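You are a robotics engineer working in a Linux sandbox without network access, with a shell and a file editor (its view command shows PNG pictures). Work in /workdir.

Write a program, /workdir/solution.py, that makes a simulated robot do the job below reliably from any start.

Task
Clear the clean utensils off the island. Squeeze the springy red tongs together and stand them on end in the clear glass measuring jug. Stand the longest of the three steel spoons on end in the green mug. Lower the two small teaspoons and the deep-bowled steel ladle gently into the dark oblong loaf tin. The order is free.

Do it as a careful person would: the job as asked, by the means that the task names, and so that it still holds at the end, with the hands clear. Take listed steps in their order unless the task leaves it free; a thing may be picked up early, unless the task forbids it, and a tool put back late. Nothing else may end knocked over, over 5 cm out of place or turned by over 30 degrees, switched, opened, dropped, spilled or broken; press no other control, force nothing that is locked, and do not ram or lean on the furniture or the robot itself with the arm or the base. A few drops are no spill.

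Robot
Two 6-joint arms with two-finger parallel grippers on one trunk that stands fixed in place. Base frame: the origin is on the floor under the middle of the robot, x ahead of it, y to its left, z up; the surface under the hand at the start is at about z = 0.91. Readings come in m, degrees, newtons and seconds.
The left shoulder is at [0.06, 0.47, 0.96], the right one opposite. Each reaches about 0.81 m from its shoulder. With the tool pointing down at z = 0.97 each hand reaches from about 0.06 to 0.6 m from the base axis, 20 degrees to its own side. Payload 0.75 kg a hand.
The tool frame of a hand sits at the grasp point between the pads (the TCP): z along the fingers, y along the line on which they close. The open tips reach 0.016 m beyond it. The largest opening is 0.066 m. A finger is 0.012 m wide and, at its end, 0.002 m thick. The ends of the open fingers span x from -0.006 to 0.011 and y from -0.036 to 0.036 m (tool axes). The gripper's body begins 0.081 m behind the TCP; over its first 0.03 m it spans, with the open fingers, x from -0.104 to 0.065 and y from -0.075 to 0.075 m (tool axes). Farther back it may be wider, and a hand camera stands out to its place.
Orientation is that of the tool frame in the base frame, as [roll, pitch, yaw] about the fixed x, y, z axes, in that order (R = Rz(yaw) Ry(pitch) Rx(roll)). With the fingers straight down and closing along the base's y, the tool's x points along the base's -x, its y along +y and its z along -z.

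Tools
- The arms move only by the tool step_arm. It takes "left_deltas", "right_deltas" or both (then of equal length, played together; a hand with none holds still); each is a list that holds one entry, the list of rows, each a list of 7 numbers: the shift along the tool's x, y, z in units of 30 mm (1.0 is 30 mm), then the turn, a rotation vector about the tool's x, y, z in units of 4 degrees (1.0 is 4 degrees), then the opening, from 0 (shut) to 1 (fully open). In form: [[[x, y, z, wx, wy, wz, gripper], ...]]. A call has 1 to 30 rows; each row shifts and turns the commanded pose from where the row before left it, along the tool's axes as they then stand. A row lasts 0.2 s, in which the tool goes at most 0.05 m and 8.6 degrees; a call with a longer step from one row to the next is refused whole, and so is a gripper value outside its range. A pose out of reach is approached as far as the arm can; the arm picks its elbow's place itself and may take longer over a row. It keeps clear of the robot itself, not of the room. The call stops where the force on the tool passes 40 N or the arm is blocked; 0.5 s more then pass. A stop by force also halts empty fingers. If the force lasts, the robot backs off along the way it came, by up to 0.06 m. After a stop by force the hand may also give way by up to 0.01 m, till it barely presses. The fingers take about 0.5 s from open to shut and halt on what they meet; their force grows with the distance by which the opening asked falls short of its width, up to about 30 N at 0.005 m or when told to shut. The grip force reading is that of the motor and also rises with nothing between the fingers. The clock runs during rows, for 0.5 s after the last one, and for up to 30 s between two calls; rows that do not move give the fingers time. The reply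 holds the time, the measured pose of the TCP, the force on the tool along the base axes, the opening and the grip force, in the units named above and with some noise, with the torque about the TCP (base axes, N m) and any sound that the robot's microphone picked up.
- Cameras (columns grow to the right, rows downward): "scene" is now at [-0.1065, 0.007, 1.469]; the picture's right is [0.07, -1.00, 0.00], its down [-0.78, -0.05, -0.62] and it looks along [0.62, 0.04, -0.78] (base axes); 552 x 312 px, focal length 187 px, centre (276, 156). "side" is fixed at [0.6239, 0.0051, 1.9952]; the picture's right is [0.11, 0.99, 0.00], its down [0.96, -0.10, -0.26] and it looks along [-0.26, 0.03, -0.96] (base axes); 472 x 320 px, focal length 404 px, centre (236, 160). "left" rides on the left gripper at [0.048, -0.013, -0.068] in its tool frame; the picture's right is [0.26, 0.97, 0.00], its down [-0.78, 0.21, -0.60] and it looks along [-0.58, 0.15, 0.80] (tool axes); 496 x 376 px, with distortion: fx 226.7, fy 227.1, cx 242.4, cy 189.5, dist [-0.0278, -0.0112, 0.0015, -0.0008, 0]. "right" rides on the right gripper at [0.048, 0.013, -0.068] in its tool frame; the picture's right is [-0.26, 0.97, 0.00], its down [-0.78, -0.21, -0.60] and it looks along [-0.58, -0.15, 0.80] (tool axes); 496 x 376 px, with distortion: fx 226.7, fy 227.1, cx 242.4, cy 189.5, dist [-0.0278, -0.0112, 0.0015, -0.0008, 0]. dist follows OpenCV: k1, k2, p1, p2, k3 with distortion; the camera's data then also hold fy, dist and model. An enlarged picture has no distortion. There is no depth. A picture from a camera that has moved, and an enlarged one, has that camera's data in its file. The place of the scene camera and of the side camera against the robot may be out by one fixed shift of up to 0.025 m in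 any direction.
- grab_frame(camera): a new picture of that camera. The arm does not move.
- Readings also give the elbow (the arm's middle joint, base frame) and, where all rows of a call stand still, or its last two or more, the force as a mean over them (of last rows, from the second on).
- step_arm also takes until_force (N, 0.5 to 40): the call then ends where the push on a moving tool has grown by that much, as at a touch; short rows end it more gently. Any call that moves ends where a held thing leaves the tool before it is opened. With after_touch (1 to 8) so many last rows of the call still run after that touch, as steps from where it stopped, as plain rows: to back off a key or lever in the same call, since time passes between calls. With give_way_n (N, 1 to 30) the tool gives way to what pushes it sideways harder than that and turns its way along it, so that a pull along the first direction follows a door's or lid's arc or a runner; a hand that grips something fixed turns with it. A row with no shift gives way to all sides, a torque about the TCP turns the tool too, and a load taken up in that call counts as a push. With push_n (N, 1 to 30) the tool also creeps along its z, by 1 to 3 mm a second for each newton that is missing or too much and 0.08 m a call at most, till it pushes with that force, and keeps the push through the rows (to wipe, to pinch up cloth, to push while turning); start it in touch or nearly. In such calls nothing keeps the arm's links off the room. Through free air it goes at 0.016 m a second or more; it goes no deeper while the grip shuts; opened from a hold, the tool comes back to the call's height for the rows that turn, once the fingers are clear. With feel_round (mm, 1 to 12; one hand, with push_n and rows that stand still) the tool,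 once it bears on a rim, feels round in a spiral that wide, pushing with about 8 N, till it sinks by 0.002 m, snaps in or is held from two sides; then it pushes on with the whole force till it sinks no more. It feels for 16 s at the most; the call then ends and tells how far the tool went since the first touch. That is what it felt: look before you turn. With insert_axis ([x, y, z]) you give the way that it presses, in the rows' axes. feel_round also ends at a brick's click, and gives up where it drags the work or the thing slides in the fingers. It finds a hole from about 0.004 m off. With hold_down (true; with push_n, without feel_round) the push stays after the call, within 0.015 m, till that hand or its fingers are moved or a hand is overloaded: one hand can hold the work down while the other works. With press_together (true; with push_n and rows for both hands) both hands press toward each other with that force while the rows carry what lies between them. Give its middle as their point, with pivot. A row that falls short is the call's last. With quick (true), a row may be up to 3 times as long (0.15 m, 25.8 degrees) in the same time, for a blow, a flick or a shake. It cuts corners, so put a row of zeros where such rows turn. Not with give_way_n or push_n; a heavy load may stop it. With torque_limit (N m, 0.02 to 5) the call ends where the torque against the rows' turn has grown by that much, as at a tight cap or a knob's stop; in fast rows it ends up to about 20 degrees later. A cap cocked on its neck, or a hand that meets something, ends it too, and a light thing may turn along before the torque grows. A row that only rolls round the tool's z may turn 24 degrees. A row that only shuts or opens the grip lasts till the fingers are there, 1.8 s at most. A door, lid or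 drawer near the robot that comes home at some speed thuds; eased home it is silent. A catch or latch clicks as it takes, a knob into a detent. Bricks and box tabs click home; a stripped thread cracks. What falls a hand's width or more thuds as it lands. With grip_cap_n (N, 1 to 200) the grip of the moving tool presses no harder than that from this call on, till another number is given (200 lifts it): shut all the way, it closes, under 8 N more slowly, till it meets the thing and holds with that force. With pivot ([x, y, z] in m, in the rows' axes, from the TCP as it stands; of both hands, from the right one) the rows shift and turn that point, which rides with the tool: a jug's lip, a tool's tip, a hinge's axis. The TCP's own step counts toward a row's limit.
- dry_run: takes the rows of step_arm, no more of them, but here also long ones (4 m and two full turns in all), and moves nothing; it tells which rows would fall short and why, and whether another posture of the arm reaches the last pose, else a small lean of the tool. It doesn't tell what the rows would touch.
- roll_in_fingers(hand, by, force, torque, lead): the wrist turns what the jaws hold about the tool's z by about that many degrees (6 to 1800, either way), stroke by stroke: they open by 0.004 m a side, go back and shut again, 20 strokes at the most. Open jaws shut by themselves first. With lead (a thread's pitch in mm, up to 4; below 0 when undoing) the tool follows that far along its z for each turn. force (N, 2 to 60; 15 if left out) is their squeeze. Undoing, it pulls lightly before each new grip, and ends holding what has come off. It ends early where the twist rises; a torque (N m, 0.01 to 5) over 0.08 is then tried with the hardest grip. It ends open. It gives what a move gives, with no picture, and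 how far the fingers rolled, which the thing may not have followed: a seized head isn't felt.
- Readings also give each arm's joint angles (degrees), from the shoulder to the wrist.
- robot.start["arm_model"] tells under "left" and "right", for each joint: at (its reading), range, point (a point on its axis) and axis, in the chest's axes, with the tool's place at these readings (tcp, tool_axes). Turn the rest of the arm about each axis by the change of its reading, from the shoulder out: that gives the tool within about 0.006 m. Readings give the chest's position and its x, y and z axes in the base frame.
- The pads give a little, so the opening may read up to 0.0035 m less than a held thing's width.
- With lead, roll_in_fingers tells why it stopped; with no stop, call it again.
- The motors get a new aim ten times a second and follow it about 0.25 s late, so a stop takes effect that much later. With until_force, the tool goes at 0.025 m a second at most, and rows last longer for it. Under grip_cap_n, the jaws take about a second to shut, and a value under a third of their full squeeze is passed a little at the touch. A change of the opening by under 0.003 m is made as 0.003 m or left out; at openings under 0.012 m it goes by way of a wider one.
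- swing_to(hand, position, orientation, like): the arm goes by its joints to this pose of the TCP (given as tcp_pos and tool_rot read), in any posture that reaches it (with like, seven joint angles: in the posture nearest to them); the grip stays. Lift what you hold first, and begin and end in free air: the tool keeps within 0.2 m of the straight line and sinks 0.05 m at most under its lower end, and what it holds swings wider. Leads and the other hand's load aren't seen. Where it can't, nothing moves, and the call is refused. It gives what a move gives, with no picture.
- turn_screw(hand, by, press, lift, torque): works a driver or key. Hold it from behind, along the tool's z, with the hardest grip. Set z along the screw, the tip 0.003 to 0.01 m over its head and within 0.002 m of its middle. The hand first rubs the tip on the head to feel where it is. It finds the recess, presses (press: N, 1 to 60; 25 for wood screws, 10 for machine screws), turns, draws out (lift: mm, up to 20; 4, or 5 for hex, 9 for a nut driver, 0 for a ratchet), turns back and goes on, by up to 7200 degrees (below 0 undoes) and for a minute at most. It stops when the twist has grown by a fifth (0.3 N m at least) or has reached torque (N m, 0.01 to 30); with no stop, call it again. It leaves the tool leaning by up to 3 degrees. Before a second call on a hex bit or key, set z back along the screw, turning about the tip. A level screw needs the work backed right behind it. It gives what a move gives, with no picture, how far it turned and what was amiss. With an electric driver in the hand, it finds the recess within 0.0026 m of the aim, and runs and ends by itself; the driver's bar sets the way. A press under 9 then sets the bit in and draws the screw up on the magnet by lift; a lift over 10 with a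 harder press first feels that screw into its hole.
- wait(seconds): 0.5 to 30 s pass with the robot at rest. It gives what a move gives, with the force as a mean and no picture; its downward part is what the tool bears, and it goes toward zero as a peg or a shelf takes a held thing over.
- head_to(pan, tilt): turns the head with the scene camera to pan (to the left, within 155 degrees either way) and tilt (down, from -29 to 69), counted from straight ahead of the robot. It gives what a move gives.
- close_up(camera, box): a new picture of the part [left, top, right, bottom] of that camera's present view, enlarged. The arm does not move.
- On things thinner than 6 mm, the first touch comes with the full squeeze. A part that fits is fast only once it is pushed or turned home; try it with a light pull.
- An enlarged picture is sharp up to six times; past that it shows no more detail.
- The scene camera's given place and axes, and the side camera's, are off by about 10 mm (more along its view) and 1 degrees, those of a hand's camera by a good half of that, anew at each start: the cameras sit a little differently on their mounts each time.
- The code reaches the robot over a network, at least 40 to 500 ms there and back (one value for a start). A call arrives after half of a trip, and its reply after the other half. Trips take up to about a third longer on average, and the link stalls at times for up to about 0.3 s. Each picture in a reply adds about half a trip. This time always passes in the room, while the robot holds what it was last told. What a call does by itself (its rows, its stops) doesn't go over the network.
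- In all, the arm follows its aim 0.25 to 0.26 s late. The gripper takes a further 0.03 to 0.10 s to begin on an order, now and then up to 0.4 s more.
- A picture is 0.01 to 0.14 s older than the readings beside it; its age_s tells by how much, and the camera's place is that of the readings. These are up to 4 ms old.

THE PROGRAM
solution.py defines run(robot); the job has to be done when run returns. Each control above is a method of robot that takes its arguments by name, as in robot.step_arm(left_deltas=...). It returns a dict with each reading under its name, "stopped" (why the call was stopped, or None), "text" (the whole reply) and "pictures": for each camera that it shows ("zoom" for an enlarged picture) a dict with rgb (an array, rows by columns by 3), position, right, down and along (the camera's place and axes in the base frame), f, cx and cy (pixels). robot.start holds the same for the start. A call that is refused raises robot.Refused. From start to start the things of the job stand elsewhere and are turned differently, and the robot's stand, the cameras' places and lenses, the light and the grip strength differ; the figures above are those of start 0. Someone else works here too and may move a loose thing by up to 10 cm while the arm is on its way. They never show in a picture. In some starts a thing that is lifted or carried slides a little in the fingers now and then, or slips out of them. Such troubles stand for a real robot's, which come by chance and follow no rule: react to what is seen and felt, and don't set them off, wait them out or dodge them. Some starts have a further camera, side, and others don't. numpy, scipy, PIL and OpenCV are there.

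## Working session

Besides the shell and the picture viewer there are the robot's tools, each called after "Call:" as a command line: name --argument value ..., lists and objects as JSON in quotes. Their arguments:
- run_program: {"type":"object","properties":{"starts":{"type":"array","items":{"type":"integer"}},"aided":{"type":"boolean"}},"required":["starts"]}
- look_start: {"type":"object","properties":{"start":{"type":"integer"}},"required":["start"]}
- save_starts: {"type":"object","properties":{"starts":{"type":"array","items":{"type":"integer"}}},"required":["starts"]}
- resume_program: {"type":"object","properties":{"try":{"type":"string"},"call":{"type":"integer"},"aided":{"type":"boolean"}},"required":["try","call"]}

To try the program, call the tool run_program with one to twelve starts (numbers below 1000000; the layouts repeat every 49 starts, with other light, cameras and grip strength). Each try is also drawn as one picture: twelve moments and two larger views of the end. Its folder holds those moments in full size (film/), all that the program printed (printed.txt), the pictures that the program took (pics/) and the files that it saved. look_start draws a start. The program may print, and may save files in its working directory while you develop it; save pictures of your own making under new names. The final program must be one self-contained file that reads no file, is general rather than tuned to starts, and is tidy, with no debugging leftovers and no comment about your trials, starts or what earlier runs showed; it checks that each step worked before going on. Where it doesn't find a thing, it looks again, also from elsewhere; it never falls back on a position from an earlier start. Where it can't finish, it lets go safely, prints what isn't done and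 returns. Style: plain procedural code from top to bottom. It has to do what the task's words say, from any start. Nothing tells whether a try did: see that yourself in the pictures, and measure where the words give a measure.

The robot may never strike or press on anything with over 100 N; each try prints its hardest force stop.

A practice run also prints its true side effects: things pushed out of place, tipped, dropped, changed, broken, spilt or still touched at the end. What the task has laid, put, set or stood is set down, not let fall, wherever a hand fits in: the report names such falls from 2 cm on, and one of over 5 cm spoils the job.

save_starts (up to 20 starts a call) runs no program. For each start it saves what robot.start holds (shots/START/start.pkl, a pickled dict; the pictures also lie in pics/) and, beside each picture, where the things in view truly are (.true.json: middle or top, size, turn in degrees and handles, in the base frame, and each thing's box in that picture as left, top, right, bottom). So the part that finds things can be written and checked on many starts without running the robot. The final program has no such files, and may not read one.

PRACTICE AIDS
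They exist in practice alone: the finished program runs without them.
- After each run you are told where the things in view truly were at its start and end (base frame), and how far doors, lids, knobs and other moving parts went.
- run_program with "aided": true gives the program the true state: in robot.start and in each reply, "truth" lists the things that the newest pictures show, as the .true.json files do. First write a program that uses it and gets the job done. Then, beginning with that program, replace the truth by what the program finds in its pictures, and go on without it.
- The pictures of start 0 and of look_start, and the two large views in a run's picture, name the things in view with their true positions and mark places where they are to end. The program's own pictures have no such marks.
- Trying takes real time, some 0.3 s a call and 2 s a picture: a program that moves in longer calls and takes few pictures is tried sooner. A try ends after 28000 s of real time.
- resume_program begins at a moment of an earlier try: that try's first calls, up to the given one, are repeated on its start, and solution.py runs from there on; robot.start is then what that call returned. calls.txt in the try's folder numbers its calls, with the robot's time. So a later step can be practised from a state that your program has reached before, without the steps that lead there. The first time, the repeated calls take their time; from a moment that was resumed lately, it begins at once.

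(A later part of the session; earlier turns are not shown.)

```bash
cd /workdir; ls; ls src dev runs; wc -l src/*.py; cat dev/build.sh; cat dev/sm.sh
```

```text
dev
old
pics
runs
shots
solution.py
src
start0
dev:
ab.py
build.sh
cam006.pkl
cand.py
cand2.py
cand3.py
cand4.py
cand5.py
candF.pkl
cand_0.pkl
cand_1.pkl
db.py
ds.py
exp2.py
exp3.py
fake.py
fv.py
geo.pkl
geo.py
geo2.py
gs.py
kin.py
lad.py
lag.py
lk.py
lk2.py
lo.py
m.png
m1.png
mo.py
mont.py
mv.py
pc.py
pl.py
reg.pkl
reg0.png
reg1.png
reg13.png
reg16.png
reg2.png
reg20.png
reg25.png
reg2_0.pkl
reg2_1.pkl
reg33.png
reg41.png
reg43.png
reg6.png
reg7.png
roll.py
sg.py
sm.sh
t1.py
t2.py
t3.py
t4.py
t5.py
t6.py
t7.py
t8.py
t9.py
tab.py
tab2.py
tr.py
truecam.py
tt.py
v1.py
v10.py
v2.py
v3.py
v4.py
v5.py
v6.py
v7.py
v8.py
v9.py
vis0.py
wrap.py

runs:
004_start0
005_start0
005_start3
006_start0
006_start1
006_start13
006_start16
006_start2
006_start20
006_start25
006_start33
006_start41
006_start43
006_start6
006_start7
007_start0
007_start25
007_start41
007_start43
007_start7
008_start0
008_start15
008_start16
008_start2
008_start20
008_start25
008_start27
008_start33
008_start41
008_start43
009_start0
009_start16
009_start33
010_start0
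010_start15
010_start2
010_start20
010_start41
010_start43

src:
p1.py
p2.py
p3.py
p4.py
p5.py
p6.py
p7.py
  137 src/p1.py
  354 src/p2.py
   54 src/p3.py
  124 src/p4.py
  243 src/p5.py
  191 src/p6.py
  282 src/p7.py
 1385 total
#!/bin/bash
cd /workdir
if [ "$1" = final ]; then cat src/p[1-9].py | grep -v '#DEV' > solution.py; else cat src/p[1-9].py dev/wrap.py > solution.py; fi
python -m py_compile solution.py && wc -l solution.py; rm -rf __pycache__
#!/bin/bash
for d in "$@"; do echo "== $d"; grep -E 'TROUBLE|STOP|shift|Error|find.*(left|right)' $d/notes.txt | cut -c1-170; awk '$2=="inside"{printf "%s %s; ",$3,$4} $2=="set"{printf "left %s w%s; ",$4,$NF} END{print ""}' $d/notes.txt; done
```

```bash
cd /workdir; cat src/p1.py src/p2.py
```

```text
"""Clear the utensils off the island: teaspoons and ladle into the loaf tin, the long spoon
into the mug, the tongs into the measuring jug.

The things are found by fitting outline models to the head camera's pictures. Each arm is then
calibrated against that map with its own camera. Every utensil is looked at again before it is
gripped, measured in the hand before it goes in, set down by touch and checked afterwards.
Lengths are in metres, angles in radians, poses are 4 x 4 matrices (often stacks of them).
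"""
from itertools import product
from types import SimpleNamespace

import cv2
import numpy as np
from numpy import degrees, pi, radians
from numpy.linalg import inv, norm
from scipy.optimize import least_squares
from scipy.spatial import cKDTree
from scipy.spatial.transform import Rotation

TABLE = 0.91
RANDOM = np.random.default_rng(0)


class Trouble(Exception):
    """A step did not work out; the message says which."""


# ---------------------------------------------------------------- geometry

def pose(x=0.0, y=0.0, z=0.0, roll=0.0, pitch=0.0, yaw=0.0):
    """The pose with this position and these turns about x, y and z; arrays give a stack."""
    values = np.stack(np.broadcast_arrays(x, y, z, roll, pitch, yaw), -1).astype(float)
    flat = values.reshape(-1, 6)
    result = np.tile(np.eye(4), (len(flat), 1, 1))
    result[:, :3, :3] = Rotation.from_euler("xyz", flat[:, 3:]).as_matrix()
    result[:, :3, 3] = flat[:, :3]
    return result.reshape(values.shape[:-1] + (4, 4))


def place_of(frame):
    return frame[..., :3, 3]


def lifted(frame, height):
    return pose(z=height) @ frame


def carried(frame, points):
    """Points given in a frame (or in each of a stack), in the frame's parent."""
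    return np.asarray(points) @ np.swapaxes(frame[..., :3, :3], -1, -2) + frame[..., None, :3, 3]


def step_between(start, end):
    """Shift and rotation vector from one pose to another, in the first one's axes."""
    change = inv(start) @ end
    return place_of(change), Rotation.from_matrix(change[..., :3, :3]).as_rotvec()


def over(value, limit):
    return np.maximum(value - limit, 0)


def between(knots, places):
    return np.stack([np.interp(places, np.arange(len(knots)), column) for column in knots.T], -1)


def altered(record, **changes):
    return SimpleNamespace(**{**vars(record), **changes})


def search(rate, start, spread, levels, count=200):
    """Evolve parameter rows towards the highest rate(rows, level); gives the best and its rate."""
    best = np.atleast_2d(start).astype(float)
    for done, level in enumerate(levels):
        first, second, third = best[RANDOM.integers(len(best), size=(3, count))]
        noise = RANDOM.normal(size=first.shape) * spread * 0.03 ** (done / (len(levels) - 1))
        rows = np.vstack([best, first + (second - third) * RANDOM.uniform(0, 0.7, (count, 1)) + noise])
        rates = rate(rows, level)
        best = rows[np.argsort(-rates)[:max(12, count // 40)]]
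    return best[0], rates.max()


# ---------------------------------------------------------------- the arms' kinematics

SIDE = {"left": 1, "right": -1}
JOINT_SIGNS = {"left": np.array([-1, 1, 1, -1, 1, -1]), "right": np.ones(6)}
JOINT_ZEROS = radians([0, 11.31, -11.31, 0, 0, 0])
JOINT_LOW = radians([-100, -60, 15, -150, 14, -167])
JOINT_HIGH = radians([100, 79, 160, 150, 120, 167])
UPPER_ARM, FOREARM, HAND = 0.30594, 0.3, 0.2


def shoulder(arm):
    return np.array([0.06, 0.47 * SIDE[arm.name], 0.96])


def within_range(joints):
    """Plans keep to JOINT_LOW and JOINT_HIGH; corrections on the way may go a little further."""
    return np.clip(joints, JOINT_LOW - radians(6), JOINT_HIGH + radians(6))


def chain(arm, joints):
    """Poses of elbow, wrist and tool for these joint angles, on an ideal arm."""
    swing, lift, bend, twist, flex, spin = np.moveaxis(joints, -1, 0)
    elbow = pose(*shoulder(arm), pitch=lift, yaw=swing) @ pose(z=UPPER_ARM)
    wrist = elbow @ pose(pitch=bend) @ pose(z=FOREARM)
    return elbow, wrist, wrist @ pose(pitch=flex, yaw=twist) @ pose(z=HAND, yaw=spin)


def tool_pose(arm, joints=None):
    """Where the calibrated arm's tool is in the map at these joint readings (or at present)."""
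    return arm.base @ chain(arm, (arm.joints if joints is None else joints) + arm.offsets)[2]


def joints_for(arm, tool):
    """Joint readings for a tool pose. Far out the tool leans about its TCP to keep the elbow bent."""
    tool = inv(arm.base) @ tool
    point = place_of(tool) - shoulder(arm)
    distance = norm(point, axis=-1, keepdims=True)
    reach = np.clip(distance - 0.162, 0.58, 0.598)
    allowed = np.arccos(np.clip((distance ** 2 + HAND ** 2 - reach ** 2) / (2 * distance * HAND), -1, 1))
    angle = np.arccos(np.clip((tool[..., :3, 2] * point).sum(-1, keepdims=True) / distance, -1, 1))
    axis = np.cross(tool[..., :3, 2], point)
    lean = axis / (norm(axis, axis=-1, keepdims=True) + 1e-9) * over(angle, allowed)
    axes = Rotation.from_rotvec(lean.reshape(-1, 3)).as_matrix().reshape(lean.shape + (3,)) @ tool[..., :3, :3]
    x, y, z = np.moveaxis(point - HAND * axes[..., 2], -1, 0)
    span = np.minimum(x * x + y * y + z * z, reach[..., 0] ** 2)
    bend = np.arccos(np.clip((span - UPPER_ARM ** 2 - FOREARM ** 2) / (2 * UPPER_ARM * FOREARM), -1, 1))
    swing = np.arctan2(y, x)
    lift = np.arctan2(np.hypot(x, y), z) - np.arctan2(FOREARM * np.sin(bend), UPPER_ARM + FOREARM * np.cos(bend))
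    rest = np.swapaxes(pose(pitch=lift + bend, yaw=swing)[..., :3, :3], -1, -2) @ axes
    twist = np.arctan2(rest[..., 1, 2], rest[..., 0, 2])
    flex = np.arccos(np.clip(rest[..., 2, 2], -1, 1))
    spin = np.arctan2(rest[..., 2, 1], -rest[..., 2, 0])
    return (np.stack([swing, lift, bend, twist, flex, spin], -1) - arm.offsets + pi) % (2 * pi) - pi


# ---------------------------------------------------------------- models of the things
# A model has a row for each point: position, tangent, cue and weight (below 0: the cue should be
# absent). The origin is on the table under the thing's middle; x points to the bowl or the tips.

EDGE, BUSY, SHARP, RED, GREEN, DARK = -1, 8, 9, 10, 11, 12


def part(points, cue, weight):
    points = np.asarray(points, float)
    tangents = np.gradient(points, axis=0) if len(points) > 1 else np.ones((1, 3))
    return np.c_[points, tangents, np.full(len(points), cue), np.full(len(points), weight / len(points))]


def line(x, y, z):
    return np.stack(np.broadcast_arrays(x, y, z), -1).astype(float)


def arc(long, wide, z, count, half_angle=None, x=0.0):
    half = radians(half_angle or 180 - 180 / count)
    angles = np.linspace(-half, half, count)
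    return line(x + long * np.cos(angles), wide * np.sin(angles), z)


def rolled(roll, height, slope):
    """A turn about a line that rises along x."""
    axis = pose(z=height, pitch=-slope)
    return axis @ pose(roll=roll) @ inv(axis)


def strip(middle, half, roll, weight):
    """A flat handle: two edges with a clear table beside them."""
    return [piece for side in (-1, 1) for piece in (
        part(middle + side * line(0, half * np.cos(roll), half * np.sin(roll)), EDGE, weight / 2),
        part(middle + side * line(0, half + 0.01, 0), SHARP, -weight / 2))]


def spoon_model(size, roll):
    def placed(points):
        return size * carried(rolled(roll, 0.0085, 0.07), points)

    x = np.linspace(-0.088, 0.027, 10)
    half = np.interp(x, [-0.07, -0.026, 0.027], [0.0057, 0.0036, 0.0023])
    z = np.interp(x, [-0.07, -0.026, 0, 0.027], [0.0018, 0.0095, 0.0142, 0.0177])
    return np.vstack(strip(placed(line(x, 0, z)), half * size, roll, 0.42) + [
        part(placed(line(-0.0945, [-0.002, 0.002], 0.003)), EDGE, 0.1),
        part(placed(line([-0.106, -0.114], 0, 0.003)), SHARP, -0.15),
        part(placed(arc(0.031, 0.0195, 0.013, 16, 150, 0.0635)), EDGE, 0.48),
        part(placed(arc(0.043, 0.033, 0.011, 10, 140, 0.0635)), SHARP, -0.2)])


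def ladle_model(roll):
    """The ladle lies on its hook and on the edge of its bowl, and can roll about the two."""
    turn = lifted(rolled(roll, 0.025, 0.1), -0.005 * abs(np.sin(roll)))
    x = np.linspace(-0.08, 0.05, 12)
    half = np.interp(x, [-0.08, -0.03, 0.02], [0.0081, 0.0055, 0.0046])
    z = np.interp(x, [-0.08, -0.02, 0.02, 0.05], [0.031, 0.0147, 0.0048, 0.0012])
    return np.vstack(strip(carried(turn, line(x, 0, z)), half, roll, 0.42) + [
        part(carried(turn @ pose(-0.087, 0, 0.0165, roll=pi / 2), arc(0.0125, 0.0125, 0, 10)), BUSY, 0.14),
        part(line(-0.116, [-0.01, 0.01], 0.018), SHARP, -0.1),
        part(carried(turn @ pose(0.07, 0, 0.032, pitch=radians(-71)), arc(0.028, 0.028, 0, 14, 150)), EDGE, 0.36),
        part(carried(turn, line(0.085, [0, 0.012, -0.012, 0], [0.03, 0.035, 0.035, 0.045])), BUSY, 0.08),
        part(arc(0.05, 0.05, 0.025, 7, 90, 0.075), SHARP, -0.2)])


def tongs_model(gape):
    """Red grips and tips with bare steel between them; gape is half the distance of the tips."""
    pieces = [part([[-0.125, 0, 0.028], [-0.14, 0, 0.015]], RED, 0.08)]
    for side in (-1, 1):
        for x, beside, weight in ((np.linspace(-0.099, 0.037, 16), 0, 0.27), (np.linspace(0.09, 0.135, 8), 0, 0.19),
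                                  (np.array([0.044, 0.046, 0.081, 0.083, 0.142, 0.146]), 0, -0.14),
                                  (np.linspace(-0.1, 0.13, 6), 0.028, -0.1)):
            y = side * (np.interp(x, [-0.127, 0.142], [0.0065, gape]) + beside)
            across, up = np.resize([[-2, -7], [2, 7], [2, -7], [-2, 7]], (len(x), 2)).T / 1000
            pieces.append(part(line(x, y + across, 0.015 + up), RED, weight))
    return np.vstack(pieces)


def oblong(long, wide, z, count):
    along = np.linspace(-0.85, 0.85, count)
    return [edge for side in (-1, 1) for edge in (line(long * along, side * wide, z),
                                                  line(side * long, wide * along, z))]


def tin_model():
    return np.vstack([part(edge, cue, weight)
                      for grow, cue, weight in ((0, EDGE, 0.15), (-0.006, DARK, 0.1), (0.007, DARK, -0.08))
                      for edge in oblong(0.125 + grow, 0.065 + grow, 0.07, 6)])


def flanks(foot, top, low, high, weight):
    """The outline of something round, whose model is always turned to face the camera."""
    return [part(line(0, side * np.linspace(foot, top, 6), np.linspace(low, high, 6)), EDGE, weight / 2)
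            for side in (-1, 1)]


def mug_model():
    return np.vstack(flanks(0.0378, 0.039, 0.012, 0.085, 0.16) + [
        part(arc(0.038, 0.038, 0.0955, 16), EDGE, 0.3),
        part(arc(0.036, 0.036, 0.001, 7, 70), EDGE, 0.12),
        part(np.vstack([arc(0.039, 0.039, z, 5, 55) for z in (0.012, 0.05, 0.086)]), GREEN, 0.42),
        part(np.vstack([arc(0.02, 0.02, 0.095, 5), arc(0.05, 0.05, 0, 5, 70)]), GREEN, -0.3)])


def jug_model():
    return np.vstack(flanks(0.0405, 0.0525, 0.012, 0.105, 0.26) + [
        part(arc(0.054, 0.054, 0.119, 24), EDGE, 0.38),
        part(arc(0.0385, 0.0385, 0.002, 20), EDGE, 0.36),
        part(np.vstack([arc(0.02, 0.02, 0.007, 6), arc(0.053, 0.053, 0, 6, 70)]), BUSY, -0.3)])


# For each kind, a model for each roll at which it can lie.
MODELS = {"tin": {0: tin_model()}, "mug": {0: mug_model()}, "jug": {0: jug_model()}, "tongs": {0: tongs_model(0.0345)},
          "ladle": {roll: ladle_model(roll) for roll in (0, -0.7, 0.7, -1.45, 1.45)},
          "spoon": {roll: spoon_model(1, roll) for roll in (0, pi)},
          "teaspoon": {roll: spoon_model(0.74, roll) for roll in (0, pi)}}
HANDLES = {"mug": carried(pose(z=0.047, roll=pi / 2), arc(0.032, 0.029, 0, 12, 80, 0.04)),
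           "jug": between(np.array([[0.052, 0, 0.1], [0.084, 0, 0.1], [0.087, 0, 0.04]]), np.linspace(0, 2, 13))}
ROUND = ("mug", "jug")
VESSELS = ("tin",) + ROUND
STEEL = ("ladle", "spoon", "teaspoon")


def new_thing(kind, frame, roll=0):
    return SimpleNamespace(kind=kind, pose=frame, roll=roll, placed=False, score=0.0)


def model_of(thing):
    return MODELS[thing.kind][thing.roll]


def body_points(model):
    return model[model[:, 7] > 0, :3]


def handle_line(roll=0, leg=0):
    """Where the handle of a rolled thing, or one leg of the tongs, runs in the thing's own frame."""
    return pose(y=0.016 * np.sin(roll) + 0.0197 * leg, yaw=0.34 * np.sin(roll) + 0.104 * leg)


def handle_of(thing, leg=0):
    return thing.pose @ handle_line(thing.roll, leg)


# ---------------------------------------------------------------- pictures

def given_camera(picture):
    frame = np.eye(4)
    axes = np.array([picture["right"], picture["down"], picture["along"]], float).T
    frame[:3, :3] = Rotation.from_matrix(axes).as_matrix()
    frame[:3, 3] = picture["position"]
    return frame


def cue_maps(rgb):
    """Maps from 0 to 1: edges in eight directions, any edge, sharp edges, red, green and dark."""
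    smooth = cv2.GaussianBlur(rgb.astype(np.float32), (0, 0), 0.9)
    grey = smooth.mean(2)
    light = 8 * (cv2.dilate(grey, np.ones((7, 7))) + 12)
    across, down = cv2.Sobel(grey, cv2.CV_32F, 1, 0) / light, cv2.Sobel(grey, cv2.CV_32F, 0, 1) / light
    slope, direction = np.hypot(across, down), np.arctan2(down, across) + pi / 2
    busy = 1.2 * over(slope, 0.008) / (over(slope, 0.008) + 0.025)
    ridge = busy * (slope / (cv2.dilate(slope, np.ones((3, 3))) + 1e-6)) ** 1.5
    edges = [ridge * np.square(np.square(np.cos(direction - k * pi / 8))) for k in range(8)]
    red, green, blue = np.moveaxis(smooth, 2, 0)
    others = [(busy - 0.5) / 0.45,
              ((red - np.maximum(green, blue)) / (red + 10) - 0.25) / 0.2 * ((green - blue) / (red + 10) < 0.15),
              ((green - np.maximum(red, blue)) / (green + 10) - 0.1) / 0.15,
              (0.55 - grey / np.percentile(grey, 85)) / 0.15]
    return np.array(edges + [busy] + [np.clip(cue, 0, 1) for cue in others], np.float32)


def make_view(picture, camera):
    """A picture without distortion, with its camera's pose in the map and the pixels that count."""
    rgb, focal = picture["rgb"], picture["f"]
    if picture.get("dist") is not None:
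        lens = np.array([[focal, 0, picture["cx"] - 0.5], [0, picture["fy"], picture["cy"] - 0.5], [0, 0, 1]])
        plain = lens.copy()
        plain[1, 1] = focal
        rgb = cv2.undistort(rgb, lens, np.array(picture["dist"], float), None, plain)
    seen = np.zeros(rgb.shape[:2], np.float32)
    seen[3:-3, 3:-3] = 1
    return SimpleNamespace(rgb=rgb, camera=camera, focal=focal, centre=np.array([picture["cx"], picture["cy"]]),
                           seen=seen, cues=cue_maps(rgb), widened={})


def only_new(view, earlier):
    """The view without the cues of what an earlier picture from the same place already showed."""
    now, then = (cv2.GaussianBlur(each.rgb.astype(np.float32), (0, 0), 1.0) + 10 for each in (view, earlier))
    size = now.shape[1::-1]
    drift = cv2.phaseCorrelate(then.mean(2), now.mean(2), cv2.createHanningWindow(size, cv2.CV_32F))[0]
    then = cv2.warpAffine(then, np.c_[np.eye(2), drift], size, borderMode=cv2.BORDER_REPLICATE)
    then *= np.median(now / then, (0, 1))
    excess = np.maximum(now - cv2.dilate(then, None), cv2.erode(then, None) - now).max(2)
    change = np.clip(10 * excess / (np.maximum(now, then).max(2) + 20) - 0.5, 0, 1)
    return altered(view, cues=view.cues * cv2.dilate(change, None), widened={})


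def pixels_of(view, points):
    local = carried(inv(view.camera), points)
    return np.clip(view.centre + view.focal * local[..., :2] / np.maximum(local[..., 2:], 1e-3), -5000, 5000)


def widened(view, radius):
    """The cue maps, spread so that a model some pixels off still meets them."""
    if radius not in view.widened:
        disc = cv2.getStructuringElement(cv2.MORPH_ELLIPSE, (2 * radius + 1,) * 2)
        view.widened[radius] = np.array([
            cv2.GaussianBlur(cue if index in (BUSY, SHARP) else cv2.dilate(cue, disc), (0, 0), 0.6 + 0.5 * radius)
            for index, cue in enumerate(view.cues)])
    return view.widened[radius]


def match(view, model, poses, radius=0, unseen=0.25):
    """How well the model fits at each pose (1 at best), and how much of it is in sight."""
    frames = (inv(view.camera) @ poses).astype(np.float32)
    model = model.astype(np.float32)
    points = carried(frames, model[:, :3])
    tangents = model[:, 3:6] @ np.swapaxes(frames[..., :3, :3], -1, -2)
    depth = np.maximum(points[..., 2], 1e-3)
    x, y = points[..., 0] / depth, points[..., 1] / depth
    direction = np.arctan2(tangents[..., 1] - y * tangents[..., 2], tangents[..., 0] - x * tangents[..., 2])
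    cue = np.where(model[:, 6] == EDGE, np.rint(direction * (8 / pi)).astype(int) & 7, model[:, 6].astype(int))
    column = np.clip(x * view.focal + view.centre[0], 0, view.seen.shape[1] - 1).astype(int)
    row = np.clip(y * view.focal + view.centre[1], 0, view.seen.shape[0] - 1).astype(int)
    seen, wanted = view.seen[row, column], np.maximum(model[:, 7], 0)
    score = (widened(view, radius)[cue, row, column] * seen) @ model[:, 7] + unseen * (1 - seen) @ wanted
    return score, seen @ wanted


def facing(view, kind, frame):
    """The pose at which a thing's model is seen: round vessels are turned to the camera."""
    if kind not in ROUND:
        return frame
    x, y, z = np.moveaxis(place_of(frame), -1, 0)
    return pose(x, y, z, yaw=np.arctan2(view.camera[1, 3] - y, view.camera[0, 3] - x))


def outline(view, thing):
    points = body_points(model_of(thing))
    if thing.kind == "tin":
        points = np.vstack([points] + oblong(0.125, 0.065, 0.07, 2) + oblong(0.112, 0.05, 0, 2))
    return carried(facing(view, thing.kind, thing.pose), points)


def patch(view, points):
    """The convex patch of the picture that these points cover."""
    return cv2.fillConvexPoly(np.zeros_like(view.seen), cv2.convexHull(pixels_of(view, points).astype(np.int32)), 1)


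def without(view, *clouds):
    """The view with the patches of these point clouds left out of all fits."""
    covered = np.max([np.zeros_like(view.seen)] + [patch(view, points) for points in clouds], 0)
    return altered(view, seen=view.seen * (1 - cv2.dilate(covered, np.ones((5, 5)))))


def without_things(view, things):
    clouds = [outline(view, thing) for thing in things if thing.kind in VESSELS]
    for thing in things:
        if thing.kind not in VESSELS:
            x = np.tile(body_points(model_of(thing))[:, 0], 2)
            points = np.vstack([outline(view, thing) + [0, 0, z] for z in (-0.005, 0.005)])
            clouds += [points[(x >= start) & (x <= start + 0.055)] for start in np.sort(x)[::8]]
    return without(view, *clouds)


def fit_lying(view, guess, spread, rise=0.0, least=0.8, keep_roll=False):
    """The thing near this guess that fits the view best; with rise its height is free too.
    Its score is the match of what is in sight, of which at least the given share counts."""
    reach = view.focal * spread / norm(place_of(guess.pose) - place_of(view.camera))
    levels = [min(radius, int(reach * 0.7) + 1) for radius in (6, 6, 3, 3, 1, 1, 1, 1, 0, 0)]
    fits = []
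    for roll in [guess.roll] if keep_roll else MODELS[guess.kind]:
        model, start = MODELS[guess.kind][roll], handle_of(guess) @ inv(handle_line(roll))
        ray = place_of(inv(start) @ view.camera)

        def poses(rows):
            x, y, yaw, z = np.moveaxis(rows, -1, 0)
            return start @ pose(x + z * ray[0] / ray[2], y + z * ray[1] / ray[2], z, yaw=yaw)

        def rate(rows, radius):
            return match(view, model, facing(view, guess.kind, poses(rows)), radius)[0]

        wider = spread + 0.004 * (roll != guess.roll)
        best = search(rate, np.zeros(4), [wider, wider, wider * 9, rise], levels, 300)[0]
        fits.append((rate(best, 1) - 0.05 * (roll != 0), new_thing(guess.kind, poses(best), roll)))
    fit = max(fits, key=lambda entry: entry[0])[1]
    score, in_sight = match(view, model_of(fit), facing(view, fit.kind, fit.pose), 1, 0)
    return altered(fit, score=score / max(in_sight, least))


def identify(view, guess, keep_roll):
    """Fit a thing that isn't mapped yet. To pass for steel it also needs the end of a handle,
    a bowl that glints, and table of one colour all round."""
    fit = fit_lying(view, guess, 0.004, keep_roll=keep_roll)
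    if fit.kind not in STEEL:
        return fit
    model = model_of(fit)
    points = body_points(model)
    end = match(view, part(points[points[:, 0] < 0.8 * points[:, 0].min()], BUSY, 1), fit.pose, 0, 0.6)[0]
    bowl = patch(view, carried(fit.pose, points[points[:, 0] > 0.55 * points[:, 0].max()]))
    grey, glint = view.rgb.min(2), 0.7
    if (bowl * view.seen).sum() > 0.6 * bowl.sum() + 10:
        table = np.percentile(grey[cv2.dilate(bowl, np.ones((25, 25))) > bowl], 80) + 1
        dull, bright = np.percentile(grey[bowl * view.seen > 0], [10, 99]) / table
        glint = np.clip(min(bright - 1, 0.75 - dull) / 0.25, 0, 1)
    pixels = pixels_of(view, carried(fit.pose, model[model[:, 7] < 0, :3]))
    columns, rows = np.clip(pixels, 0, np.array(grey.shape[::-1]) - 1).astype(int).T
    red, _, blue = cv2.blur(view.rgb, (5, 5))[rows, columns][view.seen[rows, columns] > 0].T + 5.0
    tints = np.ptp(np.percentile(np.log(red / blue), [20, 80])) if len(red) else 0
    fit.score *= min(0.3 + end / 0.7, 1) * (0.6 + 0.4 * glint) * np.clip(1.3 - 1.5 * tints, 0.6, 1)
    return altered(fit, score=fit.score - 0.04 * (fit.roll != 0))


def wrong_size(view, fit):
    """Whether a spoon of the other size, with its bowl in the same place, fits better."""
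    if fit.kind not in ("spoon", "teaspoon"):
        return False
    kind, offset = ("teaspoon", 0.0165) if fit.kind == "spoon" else ("spoon", -0.0165)
    return identify(view, new_thing(kind, fit.pose @ pose(offset), fit.roll), True).score > fit.score


def candidates(view, kind, count, keep_roll=True):
    """The likeliest things of a kind anywhere within reach in this view."""
    step = 0.005 if kind != "tin" else 0.01
    x, y = np.mgrid[0.15:0.8:step, -0.65:0.65:step].reshape(2, -1)
    point, cue = {"tin": ([0, 0, 0.07], DARK), "mug": ([0, 0, 0.03], GREEN), "tongs": ([0, 0, 0.015], RED),
                  "jug": ([0, 0.054, 0.118], BUSY)}.get(kind, ([0, 0, 0.01], BUSY))
    likely = match(view, part([point], cue, 1), pose(x, y, TABLE), 6 if kind == "tongs" else 1, 0)[0]
    spots = np.c_[x, y][likely > (0.03 if kind == "jug" else 0.3)]
    if not len(spots):
        return []
    yaws = np.arange(0, {"tin": pi, "mug": 0.01, "jug": 0.01}.get(kind, 2 * pi), radians(6))
    upright = facing(view, kind, pose(*spots.T, TABLE))
    scores = np.array([match(view, MODELS[kind][0], upright @ pose(yaw=yaw), 2)[0] for yaw in yaws])
    found = []
    for _ in range(count):
        turn, spot = np.unravel_index(scores.argmax(), scores.shape)
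        found.append(identify(view, new_thing(kind, upright[spot] @ pose(yaw=yaws[turn])), keep_roll))
        scores[np.ix_(np.cos(yaws - yaws[turn]) > 0.8, norm(spots - spots[spot], axis=1) < 0.03)] = -9
    return found


def turn_to_handle(view, vessel):
    """Turn a round vessel's pose so that its x axis points to the handle."""
    frames = pose(*place_of(vessel.pose), yaw=np.arange(0, 2 * pi, 0.05))
    if vessel.kind == "mug":
        scores = match(without_things(view, [vessel]), part(HANDLES["mug"], GREEN, 1), frames)[0]
    else:
        upright = np.vstack(flanks(0.006, 0.006, 0.045, 0.09, 1))
        scores = match(view, upright, facing(view, "jug", frames @ pose(0.087)), 1)[0]
        scores += match(view, part(HANDLES["jug"][:7], EDGE, 0.6), frames, 6)[0]
    vessel.pose = frames[scores.argmax()]
```

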